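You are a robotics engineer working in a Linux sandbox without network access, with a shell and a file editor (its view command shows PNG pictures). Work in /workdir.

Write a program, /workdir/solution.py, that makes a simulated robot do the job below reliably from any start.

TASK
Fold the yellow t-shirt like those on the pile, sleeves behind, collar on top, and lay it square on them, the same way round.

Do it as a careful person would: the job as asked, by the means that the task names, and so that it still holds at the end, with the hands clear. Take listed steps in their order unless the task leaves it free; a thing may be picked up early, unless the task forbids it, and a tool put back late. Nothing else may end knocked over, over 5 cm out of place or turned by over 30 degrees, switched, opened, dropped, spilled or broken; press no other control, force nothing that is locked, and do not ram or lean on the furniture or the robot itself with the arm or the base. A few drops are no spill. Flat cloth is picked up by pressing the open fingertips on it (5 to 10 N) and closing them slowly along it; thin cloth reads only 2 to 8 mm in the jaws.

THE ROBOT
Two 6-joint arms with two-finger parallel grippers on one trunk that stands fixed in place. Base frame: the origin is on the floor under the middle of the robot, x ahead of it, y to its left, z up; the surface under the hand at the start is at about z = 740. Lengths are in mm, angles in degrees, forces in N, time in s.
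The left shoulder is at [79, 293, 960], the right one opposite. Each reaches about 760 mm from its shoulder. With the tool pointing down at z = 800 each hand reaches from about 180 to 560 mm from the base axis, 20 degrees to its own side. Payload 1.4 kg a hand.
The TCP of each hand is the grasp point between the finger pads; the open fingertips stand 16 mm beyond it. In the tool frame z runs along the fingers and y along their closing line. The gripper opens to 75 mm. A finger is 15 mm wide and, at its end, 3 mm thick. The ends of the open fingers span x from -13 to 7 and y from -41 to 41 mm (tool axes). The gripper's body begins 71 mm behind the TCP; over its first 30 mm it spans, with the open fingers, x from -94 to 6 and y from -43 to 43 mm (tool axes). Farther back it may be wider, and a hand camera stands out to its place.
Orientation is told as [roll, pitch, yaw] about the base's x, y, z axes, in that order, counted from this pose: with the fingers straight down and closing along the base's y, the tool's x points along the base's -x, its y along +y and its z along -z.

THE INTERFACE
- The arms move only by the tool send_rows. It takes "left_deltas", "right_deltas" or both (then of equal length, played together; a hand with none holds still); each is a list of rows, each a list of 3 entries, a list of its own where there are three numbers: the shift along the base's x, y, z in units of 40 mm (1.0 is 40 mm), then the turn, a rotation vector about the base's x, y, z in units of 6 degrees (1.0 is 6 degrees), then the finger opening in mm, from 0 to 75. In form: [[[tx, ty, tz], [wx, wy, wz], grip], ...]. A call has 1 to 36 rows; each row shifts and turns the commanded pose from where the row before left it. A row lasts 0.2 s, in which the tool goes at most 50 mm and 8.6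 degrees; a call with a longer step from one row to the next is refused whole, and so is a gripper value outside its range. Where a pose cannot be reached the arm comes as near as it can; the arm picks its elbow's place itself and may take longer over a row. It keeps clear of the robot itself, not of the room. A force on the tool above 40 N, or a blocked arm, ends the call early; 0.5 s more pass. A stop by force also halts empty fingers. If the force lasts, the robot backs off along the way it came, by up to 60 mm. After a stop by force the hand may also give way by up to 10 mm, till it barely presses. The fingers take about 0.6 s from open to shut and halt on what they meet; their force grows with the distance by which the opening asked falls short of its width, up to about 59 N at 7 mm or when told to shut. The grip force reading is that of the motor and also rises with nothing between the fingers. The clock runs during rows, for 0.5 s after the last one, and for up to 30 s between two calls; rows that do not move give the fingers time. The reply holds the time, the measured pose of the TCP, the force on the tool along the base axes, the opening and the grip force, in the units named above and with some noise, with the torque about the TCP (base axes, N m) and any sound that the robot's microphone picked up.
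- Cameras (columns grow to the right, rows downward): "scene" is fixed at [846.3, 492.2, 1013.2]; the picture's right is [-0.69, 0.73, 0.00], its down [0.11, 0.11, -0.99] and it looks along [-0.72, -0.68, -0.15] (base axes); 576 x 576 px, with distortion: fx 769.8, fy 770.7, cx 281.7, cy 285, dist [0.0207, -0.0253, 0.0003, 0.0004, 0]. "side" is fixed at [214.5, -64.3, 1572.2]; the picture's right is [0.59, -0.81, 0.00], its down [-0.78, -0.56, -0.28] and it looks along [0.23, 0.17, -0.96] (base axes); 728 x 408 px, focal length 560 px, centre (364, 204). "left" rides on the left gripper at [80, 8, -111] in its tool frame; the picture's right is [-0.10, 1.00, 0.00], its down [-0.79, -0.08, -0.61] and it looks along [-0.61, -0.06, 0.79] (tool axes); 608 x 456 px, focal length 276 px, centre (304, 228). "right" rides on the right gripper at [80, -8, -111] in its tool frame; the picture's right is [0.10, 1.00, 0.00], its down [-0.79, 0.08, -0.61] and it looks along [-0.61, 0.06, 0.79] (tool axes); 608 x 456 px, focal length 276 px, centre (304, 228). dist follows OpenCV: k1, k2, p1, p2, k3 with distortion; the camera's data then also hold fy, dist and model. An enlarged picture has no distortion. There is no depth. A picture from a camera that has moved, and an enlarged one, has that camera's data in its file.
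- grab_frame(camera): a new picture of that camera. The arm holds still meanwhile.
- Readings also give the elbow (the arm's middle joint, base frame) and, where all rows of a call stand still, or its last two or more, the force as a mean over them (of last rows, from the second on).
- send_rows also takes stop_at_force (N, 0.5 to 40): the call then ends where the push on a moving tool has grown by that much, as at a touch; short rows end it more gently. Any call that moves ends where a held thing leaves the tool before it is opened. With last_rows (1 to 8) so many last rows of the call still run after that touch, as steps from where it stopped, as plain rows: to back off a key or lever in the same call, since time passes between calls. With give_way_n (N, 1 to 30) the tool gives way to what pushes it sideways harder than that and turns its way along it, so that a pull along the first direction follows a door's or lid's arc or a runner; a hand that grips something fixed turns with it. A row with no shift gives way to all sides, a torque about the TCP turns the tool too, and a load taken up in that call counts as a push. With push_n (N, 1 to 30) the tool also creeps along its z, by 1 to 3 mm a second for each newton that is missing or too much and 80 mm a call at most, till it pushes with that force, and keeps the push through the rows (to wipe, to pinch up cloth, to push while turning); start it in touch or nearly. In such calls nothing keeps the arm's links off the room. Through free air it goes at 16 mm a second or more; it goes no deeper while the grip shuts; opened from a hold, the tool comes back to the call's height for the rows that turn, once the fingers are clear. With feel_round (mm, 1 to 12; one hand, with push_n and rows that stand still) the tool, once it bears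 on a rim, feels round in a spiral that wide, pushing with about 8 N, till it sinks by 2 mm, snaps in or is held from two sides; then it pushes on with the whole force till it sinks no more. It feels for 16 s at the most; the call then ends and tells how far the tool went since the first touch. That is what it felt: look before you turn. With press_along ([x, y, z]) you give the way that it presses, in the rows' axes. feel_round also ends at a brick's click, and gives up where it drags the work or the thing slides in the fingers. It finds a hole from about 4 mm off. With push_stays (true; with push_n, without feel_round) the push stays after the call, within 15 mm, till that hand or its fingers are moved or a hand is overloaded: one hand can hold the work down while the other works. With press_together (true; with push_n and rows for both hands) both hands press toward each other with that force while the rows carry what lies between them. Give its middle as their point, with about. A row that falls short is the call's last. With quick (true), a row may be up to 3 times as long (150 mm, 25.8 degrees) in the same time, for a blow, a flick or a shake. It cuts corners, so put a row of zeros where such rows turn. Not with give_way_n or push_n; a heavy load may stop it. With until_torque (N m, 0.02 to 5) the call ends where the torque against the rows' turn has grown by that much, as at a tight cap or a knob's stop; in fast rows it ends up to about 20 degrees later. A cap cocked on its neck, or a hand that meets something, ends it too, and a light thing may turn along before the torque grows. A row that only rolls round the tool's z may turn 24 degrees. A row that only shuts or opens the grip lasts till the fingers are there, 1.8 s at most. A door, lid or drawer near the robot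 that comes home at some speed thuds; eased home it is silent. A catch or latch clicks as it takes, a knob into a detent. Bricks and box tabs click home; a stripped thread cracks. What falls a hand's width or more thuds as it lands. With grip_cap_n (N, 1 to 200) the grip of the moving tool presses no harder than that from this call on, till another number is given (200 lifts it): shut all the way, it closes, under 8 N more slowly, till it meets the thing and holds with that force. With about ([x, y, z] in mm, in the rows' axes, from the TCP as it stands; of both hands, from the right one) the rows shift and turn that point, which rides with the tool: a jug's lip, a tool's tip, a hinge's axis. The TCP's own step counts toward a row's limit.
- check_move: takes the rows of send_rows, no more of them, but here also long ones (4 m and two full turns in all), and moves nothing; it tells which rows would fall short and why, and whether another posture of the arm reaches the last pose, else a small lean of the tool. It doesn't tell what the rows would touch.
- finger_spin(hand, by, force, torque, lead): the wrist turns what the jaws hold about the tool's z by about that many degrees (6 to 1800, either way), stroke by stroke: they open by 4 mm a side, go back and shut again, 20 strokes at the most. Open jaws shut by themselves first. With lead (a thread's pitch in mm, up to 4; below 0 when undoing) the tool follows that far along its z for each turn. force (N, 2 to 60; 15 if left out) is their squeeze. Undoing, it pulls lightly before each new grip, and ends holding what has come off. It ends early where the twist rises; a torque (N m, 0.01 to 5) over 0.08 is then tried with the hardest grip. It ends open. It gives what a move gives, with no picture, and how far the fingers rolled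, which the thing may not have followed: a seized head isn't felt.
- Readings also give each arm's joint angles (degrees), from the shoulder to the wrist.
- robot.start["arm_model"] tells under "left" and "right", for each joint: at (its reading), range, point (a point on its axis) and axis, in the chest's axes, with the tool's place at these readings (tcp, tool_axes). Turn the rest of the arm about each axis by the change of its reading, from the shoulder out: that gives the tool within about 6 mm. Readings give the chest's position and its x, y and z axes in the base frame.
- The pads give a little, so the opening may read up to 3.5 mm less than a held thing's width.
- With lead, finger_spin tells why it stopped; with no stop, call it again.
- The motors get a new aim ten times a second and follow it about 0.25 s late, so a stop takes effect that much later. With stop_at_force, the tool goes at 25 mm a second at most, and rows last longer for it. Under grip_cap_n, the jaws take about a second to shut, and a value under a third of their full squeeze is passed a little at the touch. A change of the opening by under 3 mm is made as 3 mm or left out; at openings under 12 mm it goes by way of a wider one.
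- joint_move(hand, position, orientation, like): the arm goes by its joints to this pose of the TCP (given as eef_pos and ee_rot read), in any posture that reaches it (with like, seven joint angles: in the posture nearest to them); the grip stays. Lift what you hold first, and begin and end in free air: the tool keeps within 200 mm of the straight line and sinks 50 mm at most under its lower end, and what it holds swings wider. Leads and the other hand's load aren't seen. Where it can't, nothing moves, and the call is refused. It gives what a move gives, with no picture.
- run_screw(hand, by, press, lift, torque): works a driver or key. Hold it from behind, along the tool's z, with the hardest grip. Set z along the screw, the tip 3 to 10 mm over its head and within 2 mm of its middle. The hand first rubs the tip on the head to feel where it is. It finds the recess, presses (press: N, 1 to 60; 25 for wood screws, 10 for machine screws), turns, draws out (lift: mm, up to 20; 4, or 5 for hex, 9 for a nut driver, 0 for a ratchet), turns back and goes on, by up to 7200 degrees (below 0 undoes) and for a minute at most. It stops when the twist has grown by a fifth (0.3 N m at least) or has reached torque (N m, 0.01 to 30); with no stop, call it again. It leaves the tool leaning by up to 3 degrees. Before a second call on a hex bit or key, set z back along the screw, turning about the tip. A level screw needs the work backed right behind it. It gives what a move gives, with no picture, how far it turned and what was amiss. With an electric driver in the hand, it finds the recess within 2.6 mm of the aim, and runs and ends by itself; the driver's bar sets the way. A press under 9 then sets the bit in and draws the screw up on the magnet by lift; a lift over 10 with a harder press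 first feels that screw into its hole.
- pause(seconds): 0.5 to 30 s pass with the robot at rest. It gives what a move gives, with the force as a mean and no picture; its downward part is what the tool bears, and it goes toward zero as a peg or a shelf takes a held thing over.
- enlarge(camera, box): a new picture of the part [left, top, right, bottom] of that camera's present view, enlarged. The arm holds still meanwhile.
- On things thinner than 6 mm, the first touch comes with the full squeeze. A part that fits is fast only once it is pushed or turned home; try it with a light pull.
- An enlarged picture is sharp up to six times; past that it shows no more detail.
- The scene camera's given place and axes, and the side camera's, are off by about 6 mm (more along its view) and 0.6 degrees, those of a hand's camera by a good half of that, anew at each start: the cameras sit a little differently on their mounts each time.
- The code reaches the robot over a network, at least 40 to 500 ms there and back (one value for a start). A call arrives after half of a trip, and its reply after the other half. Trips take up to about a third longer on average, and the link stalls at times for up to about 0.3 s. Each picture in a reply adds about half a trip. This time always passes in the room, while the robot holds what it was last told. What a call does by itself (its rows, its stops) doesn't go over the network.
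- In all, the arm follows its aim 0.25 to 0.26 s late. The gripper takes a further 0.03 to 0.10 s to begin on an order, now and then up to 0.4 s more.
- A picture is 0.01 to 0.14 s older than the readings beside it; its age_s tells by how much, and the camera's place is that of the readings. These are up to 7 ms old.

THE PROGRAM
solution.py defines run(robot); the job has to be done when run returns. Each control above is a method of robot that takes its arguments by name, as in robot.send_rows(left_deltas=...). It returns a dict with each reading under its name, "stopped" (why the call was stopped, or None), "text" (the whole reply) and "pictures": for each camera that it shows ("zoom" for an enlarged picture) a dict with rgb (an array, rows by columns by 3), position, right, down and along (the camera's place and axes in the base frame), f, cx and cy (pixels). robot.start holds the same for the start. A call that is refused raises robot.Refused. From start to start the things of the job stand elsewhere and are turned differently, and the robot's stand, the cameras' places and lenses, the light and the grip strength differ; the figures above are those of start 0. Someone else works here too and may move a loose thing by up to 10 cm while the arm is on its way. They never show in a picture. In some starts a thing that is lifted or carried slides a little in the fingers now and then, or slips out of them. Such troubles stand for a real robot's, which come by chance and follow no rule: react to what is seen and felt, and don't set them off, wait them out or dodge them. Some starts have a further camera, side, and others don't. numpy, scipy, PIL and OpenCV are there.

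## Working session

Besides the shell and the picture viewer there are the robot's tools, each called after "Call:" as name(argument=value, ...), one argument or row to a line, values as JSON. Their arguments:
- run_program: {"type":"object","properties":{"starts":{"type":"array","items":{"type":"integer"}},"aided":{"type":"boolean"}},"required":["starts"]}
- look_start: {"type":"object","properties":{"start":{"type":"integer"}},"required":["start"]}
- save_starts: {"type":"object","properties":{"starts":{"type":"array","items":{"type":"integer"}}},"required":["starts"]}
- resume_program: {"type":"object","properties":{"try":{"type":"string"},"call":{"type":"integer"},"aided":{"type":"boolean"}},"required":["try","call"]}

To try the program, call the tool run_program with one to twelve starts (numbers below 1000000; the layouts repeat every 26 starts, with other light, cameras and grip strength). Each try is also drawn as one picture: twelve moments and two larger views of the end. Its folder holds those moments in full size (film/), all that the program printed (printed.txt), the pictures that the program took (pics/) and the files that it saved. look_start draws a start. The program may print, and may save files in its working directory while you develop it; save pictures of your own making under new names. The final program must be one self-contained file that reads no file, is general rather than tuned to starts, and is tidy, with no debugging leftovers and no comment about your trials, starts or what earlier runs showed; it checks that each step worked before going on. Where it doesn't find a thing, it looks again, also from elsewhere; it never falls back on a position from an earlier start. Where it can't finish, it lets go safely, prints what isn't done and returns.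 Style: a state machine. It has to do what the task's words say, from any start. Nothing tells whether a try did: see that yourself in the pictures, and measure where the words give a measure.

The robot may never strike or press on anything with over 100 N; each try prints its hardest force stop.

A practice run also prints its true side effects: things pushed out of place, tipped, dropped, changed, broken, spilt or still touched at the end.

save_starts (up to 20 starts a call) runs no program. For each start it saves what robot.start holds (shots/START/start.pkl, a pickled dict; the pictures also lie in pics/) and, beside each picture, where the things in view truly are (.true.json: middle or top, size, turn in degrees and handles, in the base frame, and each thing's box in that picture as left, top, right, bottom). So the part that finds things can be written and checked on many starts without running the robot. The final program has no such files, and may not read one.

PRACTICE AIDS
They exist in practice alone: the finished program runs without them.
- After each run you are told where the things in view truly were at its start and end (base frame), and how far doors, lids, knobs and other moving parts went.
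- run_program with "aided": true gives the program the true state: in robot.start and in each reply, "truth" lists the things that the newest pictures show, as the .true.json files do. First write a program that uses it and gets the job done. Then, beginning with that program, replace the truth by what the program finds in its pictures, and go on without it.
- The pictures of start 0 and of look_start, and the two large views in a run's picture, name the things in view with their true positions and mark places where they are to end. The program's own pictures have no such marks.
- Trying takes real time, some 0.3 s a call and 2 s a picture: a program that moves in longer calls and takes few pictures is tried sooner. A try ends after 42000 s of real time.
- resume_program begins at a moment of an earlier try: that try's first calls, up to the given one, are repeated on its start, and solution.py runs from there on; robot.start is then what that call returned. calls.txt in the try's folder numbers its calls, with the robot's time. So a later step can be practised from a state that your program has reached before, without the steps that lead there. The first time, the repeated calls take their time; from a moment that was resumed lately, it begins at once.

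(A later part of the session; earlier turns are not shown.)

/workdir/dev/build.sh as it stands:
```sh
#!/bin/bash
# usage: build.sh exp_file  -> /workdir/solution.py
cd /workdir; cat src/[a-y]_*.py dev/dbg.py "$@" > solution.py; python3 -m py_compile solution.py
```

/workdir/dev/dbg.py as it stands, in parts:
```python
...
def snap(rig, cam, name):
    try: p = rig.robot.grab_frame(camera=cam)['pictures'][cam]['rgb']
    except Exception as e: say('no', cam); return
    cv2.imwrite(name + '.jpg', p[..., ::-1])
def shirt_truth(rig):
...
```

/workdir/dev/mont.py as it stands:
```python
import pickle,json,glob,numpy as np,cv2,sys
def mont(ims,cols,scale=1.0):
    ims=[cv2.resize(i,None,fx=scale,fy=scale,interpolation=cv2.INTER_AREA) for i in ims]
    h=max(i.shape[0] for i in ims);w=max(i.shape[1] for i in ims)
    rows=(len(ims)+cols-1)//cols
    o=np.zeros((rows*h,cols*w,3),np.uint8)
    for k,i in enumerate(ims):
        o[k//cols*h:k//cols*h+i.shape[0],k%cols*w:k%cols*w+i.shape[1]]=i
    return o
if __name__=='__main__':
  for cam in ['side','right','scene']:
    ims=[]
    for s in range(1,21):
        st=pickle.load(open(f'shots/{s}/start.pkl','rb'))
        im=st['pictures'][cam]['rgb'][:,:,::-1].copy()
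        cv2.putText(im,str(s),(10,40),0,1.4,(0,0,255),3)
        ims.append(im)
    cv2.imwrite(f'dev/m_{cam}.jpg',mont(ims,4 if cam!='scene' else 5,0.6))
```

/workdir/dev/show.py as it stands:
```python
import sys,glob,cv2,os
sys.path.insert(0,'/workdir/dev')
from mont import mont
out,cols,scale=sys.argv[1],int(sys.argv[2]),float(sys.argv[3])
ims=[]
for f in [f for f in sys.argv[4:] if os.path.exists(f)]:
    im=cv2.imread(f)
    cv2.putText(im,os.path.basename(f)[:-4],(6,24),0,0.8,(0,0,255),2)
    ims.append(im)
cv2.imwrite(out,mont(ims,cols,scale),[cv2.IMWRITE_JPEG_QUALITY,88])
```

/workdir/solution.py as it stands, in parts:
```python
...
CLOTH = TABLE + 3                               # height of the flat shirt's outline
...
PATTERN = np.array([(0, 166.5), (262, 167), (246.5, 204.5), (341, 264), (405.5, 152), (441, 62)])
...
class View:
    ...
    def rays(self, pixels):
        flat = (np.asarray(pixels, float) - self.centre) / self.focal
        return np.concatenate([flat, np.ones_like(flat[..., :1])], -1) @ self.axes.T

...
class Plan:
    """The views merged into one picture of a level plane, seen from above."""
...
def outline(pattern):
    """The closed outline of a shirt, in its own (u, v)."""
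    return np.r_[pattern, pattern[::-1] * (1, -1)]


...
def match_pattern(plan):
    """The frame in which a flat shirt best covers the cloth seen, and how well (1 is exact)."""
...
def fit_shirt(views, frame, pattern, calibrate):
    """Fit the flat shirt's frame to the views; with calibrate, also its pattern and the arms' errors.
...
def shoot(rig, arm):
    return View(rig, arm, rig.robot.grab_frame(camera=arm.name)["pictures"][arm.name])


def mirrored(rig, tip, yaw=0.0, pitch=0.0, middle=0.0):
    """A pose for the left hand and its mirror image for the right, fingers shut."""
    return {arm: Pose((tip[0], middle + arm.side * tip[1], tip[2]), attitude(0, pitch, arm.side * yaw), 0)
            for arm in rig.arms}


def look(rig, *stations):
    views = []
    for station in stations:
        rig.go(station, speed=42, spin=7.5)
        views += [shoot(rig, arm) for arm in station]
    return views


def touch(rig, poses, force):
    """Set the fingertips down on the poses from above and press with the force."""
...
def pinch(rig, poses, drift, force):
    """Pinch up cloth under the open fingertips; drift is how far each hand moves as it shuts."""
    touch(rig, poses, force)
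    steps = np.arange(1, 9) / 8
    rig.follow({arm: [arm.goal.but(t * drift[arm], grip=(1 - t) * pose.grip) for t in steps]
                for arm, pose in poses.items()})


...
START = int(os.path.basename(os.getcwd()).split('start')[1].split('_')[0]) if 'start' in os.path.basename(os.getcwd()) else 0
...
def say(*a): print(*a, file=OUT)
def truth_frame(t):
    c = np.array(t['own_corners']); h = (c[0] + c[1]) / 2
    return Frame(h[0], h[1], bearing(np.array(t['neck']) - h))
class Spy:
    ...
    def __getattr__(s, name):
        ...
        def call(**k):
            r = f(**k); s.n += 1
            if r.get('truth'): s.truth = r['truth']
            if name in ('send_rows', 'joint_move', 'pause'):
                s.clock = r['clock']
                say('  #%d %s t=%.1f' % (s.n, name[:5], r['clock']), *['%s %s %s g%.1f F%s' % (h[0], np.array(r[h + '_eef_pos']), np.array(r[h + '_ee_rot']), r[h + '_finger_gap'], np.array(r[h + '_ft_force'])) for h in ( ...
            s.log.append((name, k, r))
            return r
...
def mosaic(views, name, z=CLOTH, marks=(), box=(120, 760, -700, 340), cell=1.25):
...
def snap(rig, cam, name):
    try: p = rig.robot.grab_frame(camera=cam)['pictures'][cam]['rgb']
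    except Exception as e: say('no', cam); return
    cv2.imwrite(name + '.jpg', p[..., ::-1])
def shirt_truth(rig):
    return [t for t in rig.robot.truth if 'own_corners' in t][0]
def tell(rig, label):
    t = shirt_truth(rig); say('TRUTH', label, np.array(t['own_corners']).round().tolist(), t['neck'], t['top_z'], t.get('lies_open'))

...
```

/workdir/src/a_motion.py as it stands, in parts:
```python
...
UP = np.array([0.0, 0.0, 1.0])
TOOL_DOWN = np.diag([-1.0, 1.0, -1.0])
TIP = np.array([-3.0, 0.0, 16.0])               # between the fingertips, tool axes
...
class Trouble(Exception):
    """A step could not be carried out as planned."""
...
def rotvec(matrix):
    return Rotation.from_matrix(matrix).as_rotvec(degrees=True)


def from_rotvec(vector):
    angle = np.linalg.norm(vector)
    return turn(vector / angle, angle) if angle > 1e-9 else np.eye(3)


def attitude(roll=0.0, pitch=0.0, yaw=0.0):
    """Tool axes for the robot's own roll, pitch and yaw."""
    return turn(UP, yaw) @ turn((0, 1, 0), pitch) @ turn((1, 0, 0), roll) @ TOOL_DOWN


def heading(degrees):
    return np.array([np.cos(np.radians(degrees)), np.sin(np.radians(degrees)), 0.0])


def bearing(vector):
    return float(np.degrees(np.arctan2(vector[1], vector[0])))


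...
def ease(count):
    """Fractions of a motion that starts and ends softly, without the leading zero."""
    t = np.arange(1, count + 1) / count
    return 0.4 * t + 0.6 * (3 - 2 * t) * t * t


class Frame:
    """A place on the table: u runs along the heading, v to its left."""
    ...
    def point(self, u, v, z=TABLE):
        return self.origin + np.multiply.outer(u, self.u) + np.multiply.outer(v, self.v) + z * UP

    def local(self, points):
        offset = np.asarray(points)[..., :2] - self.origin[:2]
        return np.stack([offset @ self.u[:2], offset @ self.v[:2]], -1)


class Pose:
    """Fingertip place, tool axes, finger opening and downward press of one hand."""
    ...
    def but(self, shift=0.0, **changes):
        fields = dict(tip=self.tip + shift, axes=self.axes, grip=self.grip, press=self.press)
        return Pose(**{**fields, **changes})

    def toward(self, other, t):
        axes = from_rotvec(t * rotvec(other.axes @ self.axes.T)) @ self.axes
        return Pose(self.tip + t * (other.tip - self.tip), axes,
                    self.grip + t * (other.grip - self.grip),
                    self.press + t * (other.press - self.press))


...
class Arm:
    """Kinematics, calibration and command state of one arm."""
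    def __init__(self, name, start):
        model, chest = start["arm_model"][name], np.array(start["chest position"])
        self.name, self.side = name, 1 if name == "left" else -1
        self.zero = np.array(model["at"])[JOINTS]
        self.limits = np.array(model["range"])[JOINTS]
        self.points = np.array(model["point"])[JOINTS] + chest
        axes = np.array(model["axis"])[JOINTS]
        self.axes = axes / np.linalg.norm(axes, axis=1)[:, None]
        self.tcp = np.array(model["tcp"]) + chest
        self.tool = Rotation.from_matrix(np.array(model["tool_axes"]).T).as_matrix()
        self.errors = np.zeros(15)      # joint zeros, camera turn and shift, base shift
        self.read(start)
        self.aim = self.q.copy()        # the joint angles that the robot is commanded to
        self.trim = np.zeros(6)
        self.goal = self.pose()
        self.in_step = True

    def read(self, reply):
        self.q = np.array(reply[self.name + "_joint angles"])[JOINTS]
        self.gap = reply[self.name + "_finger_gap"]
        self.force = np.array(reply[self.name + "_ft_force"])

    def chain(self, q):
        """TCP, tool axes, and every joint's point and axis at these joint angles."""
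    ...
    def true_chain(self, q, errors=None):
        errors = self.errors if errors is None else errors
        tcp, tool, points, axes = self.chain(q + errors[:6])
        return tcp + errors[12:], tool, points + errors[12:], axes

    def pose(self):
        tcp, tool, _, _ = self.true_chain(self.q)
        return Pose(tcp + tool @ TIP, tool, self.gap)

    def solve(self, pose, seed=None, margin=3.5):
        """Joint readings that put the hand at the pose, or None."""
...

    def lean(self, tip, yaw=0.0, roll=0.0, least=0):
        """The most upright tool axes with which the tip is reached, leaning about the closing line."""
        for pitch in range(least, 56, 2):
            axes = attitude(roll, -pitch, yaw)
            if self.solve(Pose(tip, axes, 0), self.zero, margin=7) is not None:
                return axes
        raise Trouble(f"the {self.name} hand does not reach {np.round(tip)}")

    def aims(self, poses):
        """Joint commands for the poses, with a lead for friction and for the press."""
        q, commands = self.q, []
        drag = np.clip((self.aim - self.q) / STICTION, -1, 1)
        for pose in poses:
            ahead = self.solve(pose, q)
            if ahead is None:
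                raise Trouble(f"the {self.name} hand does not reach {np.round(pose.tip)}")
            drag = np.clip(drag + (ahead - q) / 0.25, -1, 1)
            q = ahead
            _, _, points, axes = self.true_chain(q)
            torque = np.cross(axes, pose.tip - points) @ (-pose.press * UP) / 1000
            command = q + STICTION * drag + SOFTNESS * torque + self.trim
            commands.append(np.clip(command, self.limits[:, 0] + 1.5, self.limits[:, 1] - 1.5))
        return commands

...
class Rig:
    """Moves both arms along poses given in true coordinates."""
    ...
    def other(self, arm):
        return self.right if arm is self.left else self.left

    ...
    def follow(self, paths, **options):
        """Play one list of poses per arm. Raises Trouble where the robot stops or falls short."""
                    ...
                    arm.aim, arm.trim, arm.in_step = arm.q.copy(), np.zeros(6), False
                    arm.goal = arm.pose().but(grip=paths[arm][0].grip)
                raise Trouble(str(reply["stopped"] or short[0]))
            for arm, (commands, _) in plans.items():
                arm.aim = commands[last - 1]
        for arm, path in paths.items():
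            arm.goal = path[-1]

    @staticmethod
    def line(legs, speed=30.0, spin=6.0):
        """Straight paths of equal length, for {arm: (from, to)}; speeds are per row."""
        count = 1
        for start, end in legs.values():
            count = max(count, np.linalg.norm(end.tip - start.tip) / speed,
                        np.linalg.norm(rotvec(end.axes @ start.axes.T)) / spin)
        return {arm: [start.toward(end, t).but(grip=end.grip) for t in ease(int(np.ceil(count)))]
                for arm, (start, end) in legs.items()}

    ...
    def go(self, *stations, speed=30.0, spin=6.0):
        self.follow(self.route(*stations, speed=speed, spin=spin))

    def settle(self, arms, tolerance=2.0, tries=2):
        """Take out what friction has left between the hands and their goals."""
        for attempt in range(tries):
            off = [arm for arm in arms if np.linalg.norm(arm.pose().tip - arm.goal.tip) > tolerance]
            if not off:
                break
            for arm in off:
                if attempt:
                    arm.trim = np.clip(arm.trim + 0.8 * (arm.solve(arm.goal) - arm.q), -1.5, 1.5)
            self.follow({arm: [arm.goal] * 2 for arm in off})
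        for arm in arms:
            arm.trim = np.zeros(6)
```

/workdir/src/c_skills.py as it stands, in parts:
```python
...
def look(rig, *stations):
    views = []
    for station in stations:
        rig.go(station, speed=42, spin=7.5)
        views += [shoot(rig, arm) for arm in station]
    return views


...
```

```bash
cd /workdir; python3 - <<'E'
s=open('src/a_motion.py').read()
s=s.replace('''    @staticmethod
    def line(''','''    def allows(self, paths):
        """Whether the arms can follow the paths, clear of the robot and of each other."""
        stride = -(-max(len(path) for path in paths.values()) // 35)
        thinned = {arm: path[stride - 1::stride] + path[-1:] for arm, path in paths.items()}
        deltas = {arm.name + "_deltas": arm.rows(arm.aims(path), [pose.grip for pose in path])[0]
                  for arm, path in thinned.items()}
        return "every row is in reach" in self.robot.check_move(**deltas)["text"]

    @staticmethod
    def line(''')
open('src/a_motion.py','w').write(s)
E
cat > dev/dry.py <<'E'
"""kinematic dry run of solution.py with a rendered flat shirt"""
import sys,os,pickle,json,numpy as np,cv2,time
n=int(sys.argv[1]);d='/tmp/dry/000_start%d'%n;os.makedirs(d,exist_ok=True);os.chdir(d)
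G={};exec(compile(open('/workdir/solution.py').read(),'/workdir/solution.py','exec'),G);globals().update({k:v for k,v in G.items() if k[0]!='_' and k not in('n','d')})
class Dry:
    class Refused(Exception): pass
    def __init__(s,n):
        s.start=pickle.load(open('/workdir/shots/%d/start.pkl'%(n%26),'rb'));s.A={h:Arm(h,s.start) for h in('left','right')};s.t=0
        T=[];import glob
        for f in sorted(glob.glob('/workdir/shots/%d/pics/*.true.json'%(n%26))):
            j=json.load(open(f));T+=j if isinstance(j,list) else j.get('things',[])
        s.truth=s.start['truth']=T;s.cmd={h:list(a.chain(a.q)[:2]) for h,a in s.A.items()};s.mount={}
        for h,a in s.A.items():
            p=s.start['pictures'][h];tcp,tool=s.cmd[h];s.mount[h]=(tool.T@(np.array(p['position'])-tcp),tool.T@np.array([p['right'],p['down'],p['along']]).T,p)
    def reply(s):
        r=dict(clock=s.t,stopped=None,text='')
        for h,a in s.A.items():
            q=np.insert(a.q,2,0);tcp,tool=a.chain(a.q)[:2]
            r.update({h+'_joint angles':q,h+'_finger_gap':max(a.gap,3.5),h+'_ft_force':[0,0,0],h+'_eef_pos':tcp,h+'_ee_rot':Rotation.from_matrix(tool@TOOL_DOWN.T).as_euler('xyz',degrees=True),h+'_gripper_force':0})
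        return r
    def send_rows(s,**k):
        for h,a in s.A.items():
            rows=k.get(h+'_deltas') or []
            assert len(rows)<=36
            for t,w,g in rows:
                assert np.linalg.norm(t)*40<=50 and np.linalg.norm(w)*6<=8.6
                s.cmd[h]=[s.cmd[h][0]+40*np.array(t),from_rotvec(6*np.array(w))@s.cmd[h][1]];a.gap=g
                tip=s.cmd[h][0]+s.cmd[h][1]@TIP;tip[2]=max(tip[2],743)
                q=a.solve(Pose(tip,s.cmd[h][1],0),margin=0)
                if q is not None:a.q=q
        s.t+=.5+.2*max(len(v) for x,v in k.items() if 'deltas' in x)
        return s.reply()
    def check_move(s,**k): return dict(text='every row is in reach')
    def pause(s,seconds): return s.reply()
    def grab_frame(s,camera):
        if camera not in s.A: raise s.Refused()
        a=s.A[camera];tcp,tool=a.chain(a.q)[:2];mp,ma,p=s.mount[camera];P=tcp+tool@mp;X=tool@ma
        r,c=np.indices((456,608));rays=np.stack([(c+.5-p['cx'])/p['f'],(r+.5-p['cy'])/p['f'],np.ones(r.shape)],-1)@X.T
        pts=P+rays*(743-P[2])/np.minimum(rays[...,2:],-1e-3)
        f=truth_frame([t for t in s.truth if 'own_corners' in t][0]);m=np.zeros((1200,1600),np.uint8)
        cv2.fillPoly(m,[np.round(f.point(*outline(PATTERN).T)[:,1::-1]+(800,0)).astype(np.int32)],255)
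        y=cv2.remap(m,(pts[...,1]+800).astype(np.float32),pts[...,0].astype(np.float32),1)[...,None]/255
        rgb=(y*(200,170,60)+(1-y)*(120,120,120)).astype(np.uint8)
        return dict(pictures={camera:dict(p,rgb=rgb,position=P,right=X[:,0],down=X[:,1],along=X[:,2])},truth=s.truth)
t=time.time();R=Dry(n);G['run'](R);print('dry',n,'sim %.0f s, real %.0f s'%(R.t,time.time()-t))
E
cat > dev/e3.py <<'E'

def survey(rig):
    V = look(rig, mirrored(rig, (330, 165, 975)), mirrored(rig, (400, 210, 955), -75), mirrored(rig, (500, 170, 915), -30, -10),
             mirrored(rig, (330, 150, 885), 30), mirrored(rig, (270, 150, 865)))
    f, s = match_pattern(Plan(V))
    f, shape, sh = fit_shirt(V, f, PATTERN, True)
    t = truth_frame(shirt_truth(rig))
    say('survey', s, sh, f.origin - t.origin, f.angle - t.angle, rig.left.errors, rig.right.errors)
    for a in rig.arms: a.goal = a.pose().but(grip=0)
    return f, shape, V

HOLDS = {'hemL': (45, 125), 'hemR': (45, -125), 'shL': (365, 135), 'shR': (365, -135)}
def hold_costs(f, g):
    u, v = np.meshgrid(np.arange(10, 440, 20.), np.arange(-250, 251, 20.))
    pts = np.array([p for p in zip(u.ravel(), v.ravel()) if cv2.pointPolygonTest(outline(PATTERN).astype(np.float32), p, False) > 0])
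    d = f.local(g.point(*pts.T)) - pts; d /= np.linalg.norm(d, axis=1)[:, None] + 1e-6
    c = pts.mean(0); r = pts - c
    w = np.r_[d.mean(0), (r[:, 0] * d[:, 1] - r[:, 1] * d[:, 0]).mean()]
    out = []
    for l, rr in (('hemL', 'hemR'), ('shL', 'shR'), ('shL', 'hemR'), ('hemL', 'shR'), ('shL', 'hemL'), ('hemR', 'shR')):
        a, b = np.array(HOLDS[l]) - c, np.array(HOLDS[rr]) - c
        x = np.linalg.lstsq(np.array([[1, 0, 1, 0], [0, 1, 0, 1], [-a[1], a[0], -b[1], b[0]]]), w, rcond=None)[0]
        e = (a - b) / np.linalg.norm(a - b)
        cost = min(sum(1.3 * np.linalg.norm(F) - F @ p / np.linalg.norm(p) for F, p in ((x[:2] + t * e, a), (x[2:] - t * e, b))) for t in np.linspace(-.5, 1, 16))
        out.append((round(cost, 2), l, rr))
    return sorted(out)

def slide(rig, f, g, force, pick=0):
    costs = hold_costs(f, g); say(costs)
    n = int(max(np.linalg.norm(f.point(*p) - g.point(*p)) for p in HOLDS.values()) / 12) + 2
    frames = [Frame(*(f.origin + t * (g.origin - f.origin))[:2], f.angle + t * (g.angle - f.angle)) for t in np.r_[0, ease(n)]]
    for _, l, r in costs[pick:]:
      for hem_yaw, hem_lean in ((0, -8), (45, 0), (80, 25), (80, 38)):
        try:
            paths = {}
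            for a, name, oth in ((rig.left, l, r), (rig.right, r, l)):
                p = np.array(HOLDS[name], float); e = p - HOLDS[oth]; e /= np.linalg.norm(e)
                tips = [h.point(*(p + 3 * e * min(1, k / 3)), CLOTH) for k, h in enumerate(frames)]
                if name[0] == 'h':
                    axes = [attitude(0, -hem_lean, -a.side * hem_yaw)] * len(tips)
                else:
                    yaw = bearing(tips[-1] - a.points[0]); far = max(tips, key=lambda t: np.linalg.norm(t - a.points[0]))
                    axes = [a.lean(far, yaw)] * len(tips)
                paths[a] = [Pose(t, x, 0, force) for t, x in zip(tips, axes)]
            if not rig.allows({a: [p[0].but(60 * UP)] + [x.but(-5 * UP) for x in p] for a, p in paths.items()}): continue
        except Trouble as e:
            continue
        say('slide with', l, r, hem_yaw, hem_lean)
        rig.go({a: p[0].but(60 * UP, press=0) for a, p in paths.items()})
        touch(rig, {a: p[0].but(press=0) for a, p in paths.items()}, force)
        rig.follow({a: [x.but((a.goal.tip[2] - CLOTH) * UP) for x in p[1:]] for a, p in paths.items()})
        rig.follow({a: [a.goal.but(k * UP, press=0) for k in (0, 8, 25, 50)] for a in rig.arms})
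        return
    raise Trouble('no slide')

def side_fold(rig, f, s, P, tag):
    sl, hm = (rig.left, rig.right) if s > 0 else (rig.right, rig.left)
    g, F = P['g'], P['F']
    # per hand: outer finger's place (u, v), direction of closing toward the inner finger (deg in u,v for the left side)
    spec = {hm: (P['hem'], P['hdir']), sl: (P['sl'], P['sdir'])}
    poses, drift, inner = {}, {}, {}
    for a, (outer, ang) in spec.items():
        d = heading(ang)[:2]; mid = np.array(outer) + d * g / 2; inner[a] = np.array(outer) + d * g
        tip = f.point(mid[0], s * mid[1], CLOTH); yaw = f.angle + s * (ang + 90 if ang > -135 else ang + 90)
        poses[a] = Pose(tip, attitude(0, -P['lean'], yaw) if a is hm else a.lean(tip, yaw), g)
        drift[a] = f.point(inner[a][0], s * inner[a][1], CLOTH) - tip
    rig.go({a: p.but(70 * UP) for a, p in poses.items()})
    pinch(rig, poses, drift, P['N'])
    snap(rig, sl.name, tag + '1s'); snap(rig, hm.name, tag + '1h')
    paths = {a: [] for a in poses}
    n = 16
    for a, (u, v) in inner.items():
        d = v - F; z0 = a.goal.tip[2]
        end = f.point(u, s * (F - d + P['slack']), z0 + 10)
        endax = attitude(0, -P['lean2'], f.angle + s * (P['hdir'] + 90)) if a is hm else a.lean(end, f.angle + s * (P['sdir'] + 90 - 10))
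        for t in ease(n):
            w = np.pi * t
            tip = f.point(u, s * (F + d * np.cos(w) + P['slack'] * t - P['lead'] * d * np.sin(w)), z0 + (P['h'] * d + 8) * np.sin(w) + 10 * t)
            paths[a].append(a.goal.toward(Pose(tip, endax, 0), t).but(tip=tip, press=0, grip=0))
    say('fold allowed', rig.allows(paths))
    rig.follow({a: p[:n // 2] for a, p in paths.items()})
    snap(rig, 'scene', tag + '2')
    rig.follow({a: p[n // 2:] for a, p in paths.items()})
    snap(rig, sl.name, tag + '3s'); snap(rig, hm.name, tag + '3h')
    rig.follow({a: [a.goal.but(k * UP, grip=30) for k in (0.5, 1, 1.5)] + [a.goal.but(k * UP, grip=30) for k in (10, 30, 55)] for a in poses})

def overview(rig, name, marks=()):
    V = look(rig, mirrored(rig, (300, 165, 950)), mirrored(rig, (470, 190, 925), -60, -8))
    mosaic(V, name + '.jpg', marks=marks, box=(160, 740, -300, 300)); tell(rig, name)
    return V

def run(robot):
    rig = Rig(Spy(robot))
    k = START // 26 % 12
    P = dict(g=40, F=90, N=6, slack=8, lead=0.0, h=0.7, lean=30, lean2=40, hem=(6, 157), hdir=0, sl=(330, 248), sdir=-90)
    P.update([{}, dict(g=28), dict(hdir=-25, hem=(7, 160)), dict(N=3, h=0.45), dict(g=55, h=0.9), dict(lead=0.3, sdir=-120, sl=(315, 240))][k % 6])
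    say(P)
    try:
        f, shape, V = survey(rig)
        g = Frame(232, 0, 0)
        slide(rig, f, g, 4)
        V = overview(rig, 'a_slid', [g.point(*outline(PATTERN).T)])
        f, _ = match_pattern(Plan(V))
        f, _, sh = fit_shirt(V, f, shape, False); t = truth_frame(shirt_truth(rig))
        say('after slide', sh, f.origin, f.angle, 'truth', t.origin, t.angle)
        box = f.point(np.array([0, 0, 450, 450]), np.array([-94, 94, 94, -94]))
        side_fold(rig, f, 1, P, 'b')
        overview(rig, 'c_left', [box])
        side_fold(rig, f, -1, P, 'd')
        overview(rig, 'e_right', [box])
    except Trouble as e:
        say('TROUBLE', e); print('TROUBLE', e)
E
dev/build.sh dev/e3.py; head -c 400 shots/1/pics/000_side.true.json; echo; for s in 1 34 63 90 106 142; do python3 dev/dry.py $s; grep -v "^  #" /tmp/dry/000_start$s/out.txt | grep "hem[LR]" | cut -c1-200; done
```

```text
{"time_s": 0.0, "things": [{"name": "yellow t-shirt", "centre": [446.0, 55.0, 742.0], "corners": [[204.0, 206.0, 742.0], [226.0, -126.0, 742.0], [577.0, -189.0, 743.0], [544.0, 315.0, 743.0]], "top_z": 748.0, "own_corners": [[226.0, -126.0, 742.0], [204.0, 206.0, 742.0], [544.0, 315.0, 743.0], [577.0, -189.0, 743.0]], "lies_open": 1.0, "neck": [648.0, 69.0, 742.0], "box": [237, 52, 546, 341]}, {"n
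TROUBLE the left hand does not reach [541.0 101.0 829.0]
dry 1 sim 36 s, real 3 s
[(np.float64(0.39), 'hemR', 'shR'), (np.float64(0.52), 'hemL', 'shR'), (np.float64(0.9), 'shL', 'hemR'), (np.float64(1.01), 'shL', 'shR'), (np.float64(1.65), 'shL', 'hemL'), (np.float64(2.3), 'hemL', 
slide with shL hemR 0 -8
TROUBLE the left hand does not reach [572.0 96.0 808.0]
dry 34 sim 37 s, real 3 s
[(np.float64(0.4), 'hemR', 'shR'), (np.float64(0.62), 'hemL', 'shR'), (np.float64(0.66), 'shL', 'hemR'), (np.float64(1.08), 'shL', 'shR'), (np.float64(1.6), 'hemL', 'hemR'), (np.float64(1.69), 'shL', 
slide with shL hemR 0 -8
TROUBLE the right hand does not reach [340.0 243.0 830.0]
dry 63 sim 29 s, real 2 s
[(np.float64(0.39), 'hemR', 'shR'), (np.float64(0.55), 'hemL', 'shR'), (np.float64(0.82), 'shL', 'hemR'), (np.float64(1.25), 'shL', 'shR'), (np.float64(1.62), 'shL', 'hemL'), (np.float64(1.82), 'hemL'
slide with hemR shR 0 -8
TROUBLE the left hand does not reach [663.0 157.0 813.0]
dry 90 sim 29 s, real 3 s
[(np.float64(0.45), 'shL', 'hemL'), (np.float64(0.5), 'hemL', 'shR'), (np.float64(0.63), 'shL', 'hemR'), (np.float64(0.91), 'hemL', 'hemR'), (np.float64(1.17), 'shL', 'shR'), (np.float64(1.5), 'hemR',
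slide with shL hemL 80 25
TROUBLE the left hand does not reach [538.0 377.0 813.0]
dry 106 sim 31 s, real 2 s
[(np.float64(0.39), 'hemR', 'shR'), (np.float64(0.64), 'shL', 'hemR'), (np.float64(0.72), 'hemL', 'shR'), (np.float64(1.41), 'hemL', 'hemR'), (np.float64(1.63), 'shL', 'shR'), (np.float64(1.77), 'shL'
slide with hemR shR 0 -8
TROUBLE the left hand does not reach [638.0 160.0 813.0]
dry 142 sim 29 s, real 3 s
[(np.float64(0.45), 'shL', 'hemL'), (np.float64(0.5), 'hemL', 'shR'), (np.float64(0.63), 'shL', 'hemR'), (np.float64(0.91), 'hemL', 'hemR'), (np.float64(1.17), 'shL', 'shR'), (np.float64(1.5), 'hemR',
slide with shL hemL 80 25
```

```bash
cd /workdir; python3 - <<'E'
s=open('src/a_motion.py').read()
a=s.index('    def lean(self');b=s.index('    def aims(self')
s=s[:a]+'''    def leans(self, tips, yaws, least=0.0):
        """For a path of tips, tool axes that lean about the closing line no more than reach demands."""
        pitches, q = [least], self.zero
        for tip, yaw in zip(tips, np.broadcast_to(yaws, len(tips))):
            for pitch in np.arange(max(least, pitches[-1] - 4), 62, 2):
                found = self.solve(Pose(tip, attitude(0, -pitch, yaw), 0), q, margin=7)
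                if found is not None:
                    break
            else:
                raise Trouble(f"the {self.name} hand does not reach {np.round(tip)}")
            q = found
            pitches.append(pitch)
        steps = np.abs(np.subtract.outer(np.arange(len(tips)), np.arange(len(tips))))
        pitches = (np.array(pitches[1:]) - 3.0 * steps).max(1)
        return [attitude(0, -pitch, yaw) for pitch, yaw in zip(pitches, np.broadcast_to(yaws, len(tips)))]

'''+s[b:]
a=s.index('    def settle(self')
s=s[:a]+'''    def sweep(self, station):
        """Paths to a station through free air, straight in the joints."""
        legs, count = {}, 1
        for arm, pose in station.items():
            start, end = arm.solve(arm.goal, margin=0), arm.solve(pose, arm.zero)
            if end is None:
                raise Trouble(f"the {arm.name} hand does not reach {np.round(pose.tip)}")
            legs[arm] = arm.q if start is None else start, end
            count = max(count, np.linalg.norm(pose.tip - arm.goal.tip) / 36,
                        np.linalg.norm(rotvec(pose.axes @ arm.goal.axes.T)) / 6.3)
        return {arm: [arm.pose(start + t * (end - start)).but(grip=station[arm].grip) for t in ease(int(count) + 1)]
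                for arm, (start, end) in legs.items()}

'''+s[a:]
s=s.replace('''    def pose(self):
        tcp, tool, _, _ = self.true_chain(self.q)''','''    def pose(self, q=None):
        tcp, tool, _, _ = self.true_chain(self.q if q is None else q)''')
s=s.replace("ahead = self.solve(pose, q)\n","ahead = self.solve(pose, q, margin=1)\n")
open('src/a_motion.py','w').write(s)
s=open('src/c_skills.py').read()
s=s.replace("rig.go(station, speed=42, spin=7.5)","rig.follow(rig.sweep(station))")
open('src/c_skills.py','w').write(s)
s=open('dev/e3.py').read()
s=s.replace('''                    yaw = bearing(tips[-1] - a.points[0]); far = max(tips, key=lambda t: np.linalg.norm(t - a.points[0]))
                    axes = [a.lean(far, yaw)] * len(tips)''','''                    axes = a.leans([t + 60 * UP for t in tips], bearing(tips[-1] - a.points[0]))''')
s=s.replace("rig.go({a: p[0].but(60 * UP, press=0) for a, p in paths.items()})","rig.follow(rig.sweep({a: p[0].but(60 * UP, press=0) for a, p in paths.items()}))")
s=s.replace("else a.lean(tip, yaw), g)","else a.leans([tip + 60 * UP], yaw)[0], g)")
s=s.replace("rig.go({a: p.but(70 * UP) for a, p in poses.items()})","rig.follow(rig.sweep({a: p.but(60 * UP) for a, p in poses.items()}))")
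a=s.index("        end = f.point(u, s * (F - d");b=s.index("    say('fold allowed'")
s=s[:a]+'''        T = ease(n); w = np.pi * T
        tips = [f.point(u, s * (F + d * np.cos(x) + P['slack'] * t - P['lead'] * d * np.sin(x)), z0 + (P['h'] * d + 8) * np.sin(x) + 10 * t) for t, x in zip(T, w)]
        if a is hm: axes = [attitude(0, -P['lean'] - t * (P['lean2'] - P['lean']), f.angle + s * (P['hdir'] + 90)) for t in T]
        else: axes = a.leans(tips + [tips[-1] + 50 * UP], f.angle + s * (P['sdir'] + 90 - 10 * np.r_[T, 1]), np.degrees(np.arccos(-poses[a].axes[2, 2])))
        paths[a] = [Pose(t, x, 0) for t, x in zip(tips, axes)]
'''+s[b:]
s=s.replace("for k in (10, 30, 55)]","for k in (10, 28, 50)]")
s=s.replace("        slide(rig, f, g, 4)\n","        slide(rig, f, g, 4)\n        if hasattr(robot, 'place'): robot.place(g)\n")
s=s.replace("out.append((round(cost, 2), l, rr))","out.append((round(float(cost), 2), l, rr))")
open('dev/e3.py','w').write(s)
s=open('dev/dry.py').read()
s=s.replace("    def pause(","""    def place(s,g):
        t=[t for t in s.truth if 'own_corners' in t][0];t['own_corners']=g.point(np.array([0,0,341,341]),np.array([-166,166,264,-264]));t['neck']=g.point(434,0)
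    def pause(""")
open('dev/dry.py','w').write(s)
E
dev/build.sh dev/e3.py;  for s in 1 34 63 90 106 142; do python3 dev/dry.py $s; grep -v "^  #" /tmp/dry/000_start$s/out.txt | grep "slide with" | cut -c1-200; done
```

```text
dry 1 sim 68 s, real 4 s
slide with hemR shR 0 -8
dry 34 sim 71 s, real 4 s
slide with hemR shR 80 25
dry 63 sim 68 s, real 4 s
slide with hemR shR 0 -8
dry 90 sim 69 s, real 4 s
slide with shL hemL 80 25
dry 106 sim 70 s, real 4 s
slide with hemR shR 0 -8
dry 142 sim 69 s, real 4 s
slide with shL hemL 80 25
```

Call:
run_program(
  starts=[1,34,63,90,106,142],
  aided=true,
)

```text
start 1: the program crashed; ended at 26 s after 26 calls; force stops 0; side effects: none; picture: runs/010_start1/film.png
truly, at the start (base frame, mm): yellow t-shirt middle [446.0, 55.0, 742.0], its own corners (two of the hem, then the upper outer ends) [[226.0, -126.0, 742.0], [204.0, 206.0, 742.0], [544.0, 315.0, 743.0], [577.0, -189.0, 743.0]], the middle of its top edge [648.0, 69.0, 742.0], 100% lying open; folded yellow t-shirt middle [297.0, -369.0, 792.0], turned -99.0 degrees; folded yellow t-shirt middle [299.0, -382.0, 771.0], turned -98.0 degrees; folded yellow t-shirt middle [305.0, -378.0, 750.0], turned -101.0 degrees
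truly, at the end (base frame, mm): yellow t-shirt middle [459.0, 10.0, 742.0], its own corners (two of the hem, then the upper outer ends) [[237.0, -168.0, 742.0], [220.0, 164.0, 742.0], [558.0, 267.0, 742.0], [588.0, -235.0, 742.0]], the middle of its top edge [661.0, 20.0, 742.0], 100% lying open; folded yellow t-shirt middle [297.0, -369.0, 792.0], turned -99.0 degrees; folded yellow t-shirt middle [305.0, -378.0, 750.0], turned -101.0 degrees; folded yellow t-shirt middle [299.0, -382.0, 771.0], turned -98.0 degrees; sealed bead pot middle [760.0, -460.0, 779.0], turned 90.0 degrees; leaflet middle [976.0, 0.0, 873.0], turned 90.0 degrees; sealed bead pot middle [740.0, -550.0, 779.0], turned 90.0 degrees
Traceback (most recent call last):
  File "solution.py", line 700, in run
    if hasattr(robot, 'place'): robot.place(g)
                                ~~~~~~~~~~~^^^
TypeError: Robot.__getattr__.<locals>.call() takes 0 positional arguments but 1 was given

start 34: the program crashed; ended at 27 s after 24 calls; force stops 0; side effects: none; picture: runs/010_start34/film.png
truly, at the start (base frame, mm): yellow t-shirt middle [476.0, 73.0, 742.0], its own corners (two of the hem, then the upper outer ends) [[313.0, -161.0, 742.0], [202.0, 153.0, 742.0], [500.0, 349.0, 743.0], [668.0, -126.0, 743.0]], the middle of its top edge [667.0, 141.0, 742.0], 100% lying open; folded yellow t-shirt middle [367.0, -401.0, 792.0], turned -103.0 degrees; folded yellow t-shirt middle [368.0, -414.0, 771.0], turned -102.0 degrees; folded yellow t-shirt middle [374.0, -408.0, 750.0], turned -105.0 degrees
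truly, at the end (base frame, mm): yellow t-shirt middle [465.0, 1.0, 742.0], its own corners (two of the hem, then the upper outer ends) [[235.0, -166.0, 742.0], [231.0, 164.0, 742.0], [577.0, 255.0, 742.0], [582.0, -249.0, 742.0]], the middle of its top edge [666.0, 2.0, 742.0], 100% lying open; folded yellow t-shirt middle [367.0, -401.0, 792.0], turned -103.0 degrees; folded yellow t-shirt middle [368.0, -414.0, 771.0], turned -102.0 degrees; folded yellow t-shirt middle [374.0, -408.0, 750.0], turned -105.0 degrees; leaflet middle [976.0, -50.0, 873.0], turned 90.0 degrees; sealed bead pot middle [760.0, -510.0, 779.0], turned 90.0 degrees
Traceback (most recent call last):
  File "solution.py", line 700, in run
    if hasattr(robot, 'place'): robot.place(g)
                                ~~~~~~~~~~~^^^
TypeError: Robot.__getattr__.<locals>.call() takes 0 positional arguments but 1 was given

start 63: the program ran to its end; ended at 31 s after 24 calls; force stops 0; side effects: wj tee is still touched; picture: runs/010_start63/film.png
truly, at the start (base frame, mm): yellow t-shirt middle [465.0, 112.0, 742.0], its own corners (two of the hem, then the upper outer ends) [[192.0, 28.0, 742.0], [298.0, 344.0, 742.0], [654.0, 315.0, 743.0], [493.0, -164.0, 743.0]], the middle of its top edge [657.0, 48.0, 742.0], 100% lying open; folded yellow t-shirt middle [384.0, -370.0, 792.0], turned -81.0 degrees; folded yellow t-shirt middle [390.0, -371.0, 771.0], turned -79.0 degrees; folded yellow t-shirt middle [395.0, -364.0, 750.0], turned -82.0 degrees
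truly, at the end (base frame, mm): yellow t-shirt middle [458.0, 4.0, 742.0], its own corners (two of the hem, then the upper outer ends) [[229.0, -165.0, 742.0], [225.0, 167.0, 742.0], [571.0, 257.0, 743.0], [569.0, -247.0, 741.0]], the middle of its top edge [659.0, 5.0, 742.0], 100% lying open; folded yellow t-shirt middle [395.0, -364.0, 750.0], turned -82.0 degrees; folded yellow t-shirt middle [384.0, -370.0, 792.0], turned -81.0 degrees; sealed bead pot middle [760.0, -460.0, 779.0], turned 90.0 degrees; sealed bead pot middle [740.0, -550.0, 779.0], turned 90.0 degrees; leaflet middle [976.0, 0.0, 873.0], turned 90.0 degrees
TROUBLE left hand out of reach, approached as far as the arm can: row 3 (row 3: the arm would meet the other arm; short by 15.0 mm and 1.0 degrees)

start 90: the program crashed; ended at 26 s after 26 calls; force stops 0; side effects: none; picture: runs/010_start90/film.png
truly, at the start (base frame, mm): yellow t-shirt middle [498.0, -28.0, 742.0], its own corners (two of the hem, then the upper outer ends) [[225.0, -112.0, 742.0], [331.0, 203.0, 742.0], [687.0, 175.0, 743.0], [527.0, -304.0, 743.0]], the middle of its top edge [690.0, -92.0, 742.0], 100% lying open; folded yellow t-shirt middle [357.0, -497.0, 792.0], turned -101.0 degrees; folded yellow t-shirt middle [358.0, -511.0, 771.0], turned -100.0 degrees; folded yellow t-shirt middle [365.0, -505.0, 750.0], turned -102.0 degrees
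truly, at the end (base frame, mm): yellow t-shirt middle [467.0, -7.0, 742.0], its own corners (two of the hem, then the upper outer ends) [[233.0, -170.0, 742.0], [239.0, 161.0, 742.0], [585.0, 242.0, 742.0], [579.0, -258.0, 741.0]], the middle of its top edge [669.0, -10.0, 742.0], 100% lying open; folded yellow t-shirt middle [357.0, -497.0, 792.0], turned -101.0 degrees; folded yellow t-shirt middle [365.0, -505.0, 750.0], turned -102.0 degrees; folded yellow t-shirt middle [358.0, -511.0, 771.0], turned -100.0 degrees; leaflet middle [1026.0, -150.0, 873.0], turned 90.0 degrees
Traceback (most recent call last):
  File "solution.py", line 700, in run
    if hasattr(robot, 'place'): robot.place(g)
                                ~~~~~~~~~~~^^^
TypeError: Robot.__getattr__.<locals>.call() takes 0 positional arguments but 1 was given

start 106: the program crashed; ended at 30 s after 27 calls; force stops 0; side effects: none; picture: runs/010_start106/film.png
truly, at the start (base frame, mm): yellow t-shirt middle [498.0, 139.0, 742.0], its own corners (two of the hem, then the upper outer ends) [[315.0, -81.0, 742.0], [232.0, 242.0, 742.0], [546.0, 412.0, 743.0], [672.0, -77.0, 743.0]], the middle of its top edge [694.0, 190.0, 742.0], 100% lying open; folded yellow t-shirt middle [540.0, -360.0, 792.0], turned -93.0 degrees
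truly, at the end (base frame, mm): yellow t-shirt middle [469.0, 1.0, 742.0], its own corners (two of the hem, then the upper outer ends) [[243.0, -170.0, 742.0], [233.0, 162.0, 742.0], [579.0, 255.0, 742.0], [588.0, -247.0, 742.0]], the middle of its top edge [670.0, 4.0, 742.0], 100% lying open; folded yellow t-shirt middle [540.0, -360.0, 792.0], turned -93.0 degrees; folded yellow t-shirt middle [549.0, -365.0, 750.0], turned -94.0 degrees; folded yellow t-shirt middle [544.0, -368.0, 771.0], turned -91.0 degrees; sealed bead pot middle [810.0, -460.0, 779.0], turned 90.0 degrees
Traceback (most recent call last):
  File "solution.py", line 700, in run
    if hasattr(robot, 'place'): robot.place(g)
                                ~~~~~~~~~~~^^^
TypeError: Robot.__getattr__.<locals>.call() takes 0 positional arguments but 1 was given

start 142: the program crashed; ended at 30 s after 26 calls; force stops 0; side effects: none; picture: runs/010_start142/film.png
truly, at the start (base frame, mm): yellow t-shirt middle [498.0, -28.0, 742.0], its own corners (two of the hem, then the upper outer ends) [[225.0, -112.0, 742.0], [331.0, 204.0, 742.0], [687.0, 175.0, 743.0], [527.0, -303.0, 743.0]], the middle of its top edge [690.0, -92.0, 742.0], 100% lying open; folded yellow t-shirt middle [357.0, -496.0, 792.0], turned -101.0 degrees; folded yellow t-shirt middle [358.0, -511.0, 771.0], turned -100.0 degrees; folded yellow t-shirt middle [365.0, -505.0, 750.0], turned -102.0 degrees
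truly, at the end (base frame, mm): yellow t-shirt middle [464.0, 1.0, 742.0], its own corners (two of the hem, then the upper outer ends) [[230.0, -161.0, 742.0], [236.0, 171.0, 742.0], [583.0, 250.0, 742.0], [576.0, -251.0, 742.0]], the middle of its top edge [666.0, -3.0, 742.0], 100% lying open; folded yellow t-shirt middle [357.0, -496.0, 792.0], turned -101.0 degrees; folded yellow t-shirt middle [365.0, -505.0, 750.0], turned -102.0 degrees; folded yellow t-shirt middle [358.0, -511.0, 771.0], turned -100.0 degrees; leaflet middle [1026.0, -150.0, 873.0], turned 90.0 degrees
Traceback (most recent call last):
  File "solution.py", line 700, in run
    if hasattr(robot, 'place'): robot.place(g)
                                ~~~~~~~~~~~^^^
TypeError: Robot.__getattr__.<locals>.call() takes 0 positional arguments but 1 was given
```

```bash
cd /workdir/runs; for d in 010_start{1,34,63,90,106,142}; do echo == $d; grep -v "^  #\|^{\|^\[" $d/out.txt | grep -v "^survey\|TRUTH" | cut -c1-200; done; python3 ../dev/show.py ../dev/v.jpg 6 0.55 010_start{1,34,63,90,106,142}/a_slid.jpg 010_start{1,34,63,90,106,142}/c_left.jpg 010_start{1,34,63,90,106,142}/e_right.jpg
```

```text
== 010_start1
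slide with hemR shR 80 25
== 010_start34
slide with hemR shR 80 38
== 010_start63
slide with hemR shR 0 -8
TROUBLE left hand out of reach, approached as far as the arm can: row 3 (row 3: the arm would meet the other arm; short by 15.0 mm and 1.0 degrees)
== 010_start90
slide with hemL shR 0 -8
== 010_start106
slide with hemR shR 80 38
== 010_start142
slide with hemL shR 0 -8Traceback (most recent call last):
  File "/workdir/runs/../dev/show.py", line 10, in <module>
    cv2.imwrite(out,mont(ims,cols,scale),[cv2.IMWRITE_JPEG_QUALITY,88])
                    ~~~~^^^^^^^^^^^^^^^^
  File "/workdir/dev/mont.py", line 4, in mont
    h=max(i.shape[0] for i in ims);w=max(i.shape[1] for i in ims)
ValueError: max() iterable argument is empty
```

View /workdir/dev/v.jpg

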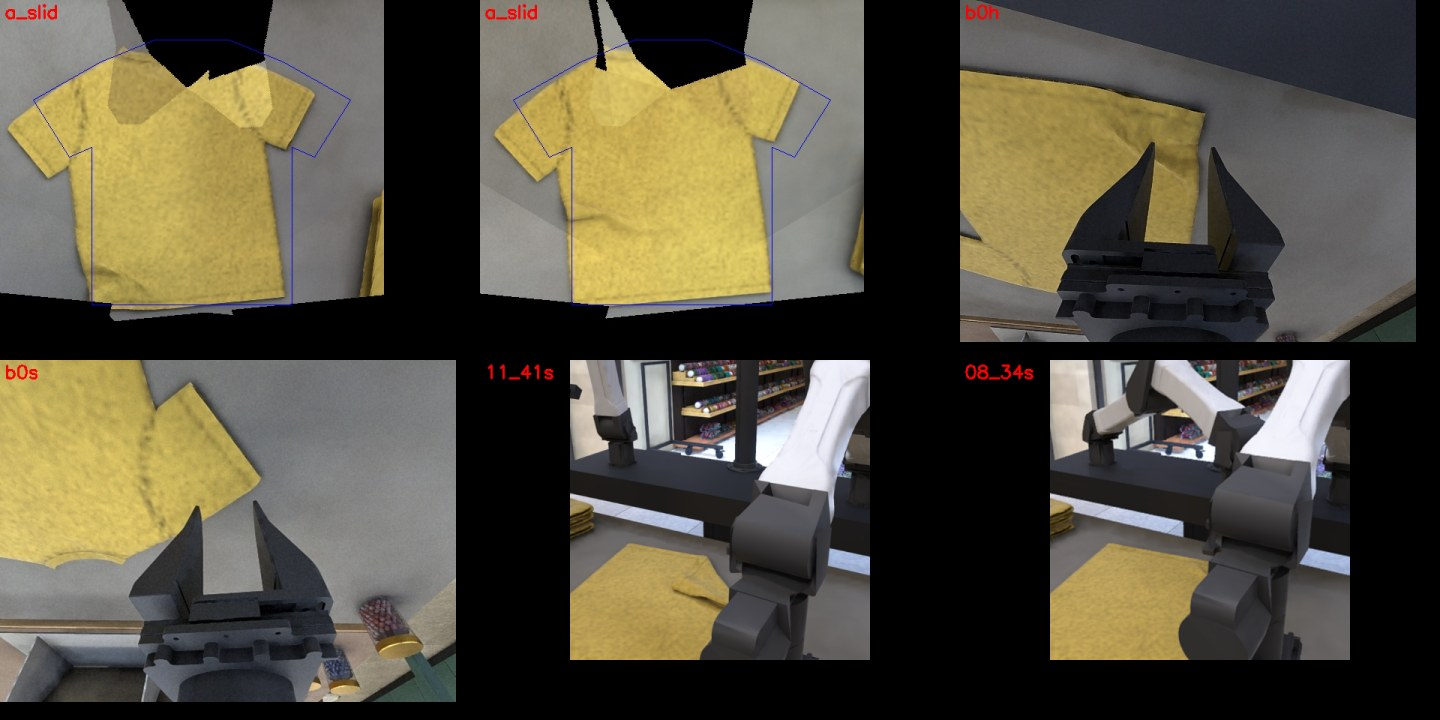

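```bash
cd /workdir; python3 - <<'E'
s=open('dev/e3.py').read()
s=s.replace("if hasattr(robot, 'place')","if type(robot).__name__ == 'Dry'")
s=s.replace("((0, -8), (45, 0), (80, 25), (80, 38))","((80, 30), (80, 40), (0, -8), (45, 0))")
s=s.replace("+ [x.but(-5 * UP) for x in p] for","+ [x.but(-5 * UP) for x in p] + [p[-1].but(50 * UP)] for")
s=s.replace("    except Trouble as e:\n        say('TROUBLE', e); print('TROUBLE', e)","    except Exception as e:\n        import traceback; say(traceback.format_exc()); print('TROUBLE', str(e)[:150])")
open('dev/e3.py','w').write(s)
E
sed -i 's/^ims=\[\]/ims=[];os.path.exists(out) and os.remove(out)/' dev/show.py; dev/build.sh dev/e3.py;  python3 dev/dry.py 1
```

```text
dry 1 sim 69 s, real 4 s
```

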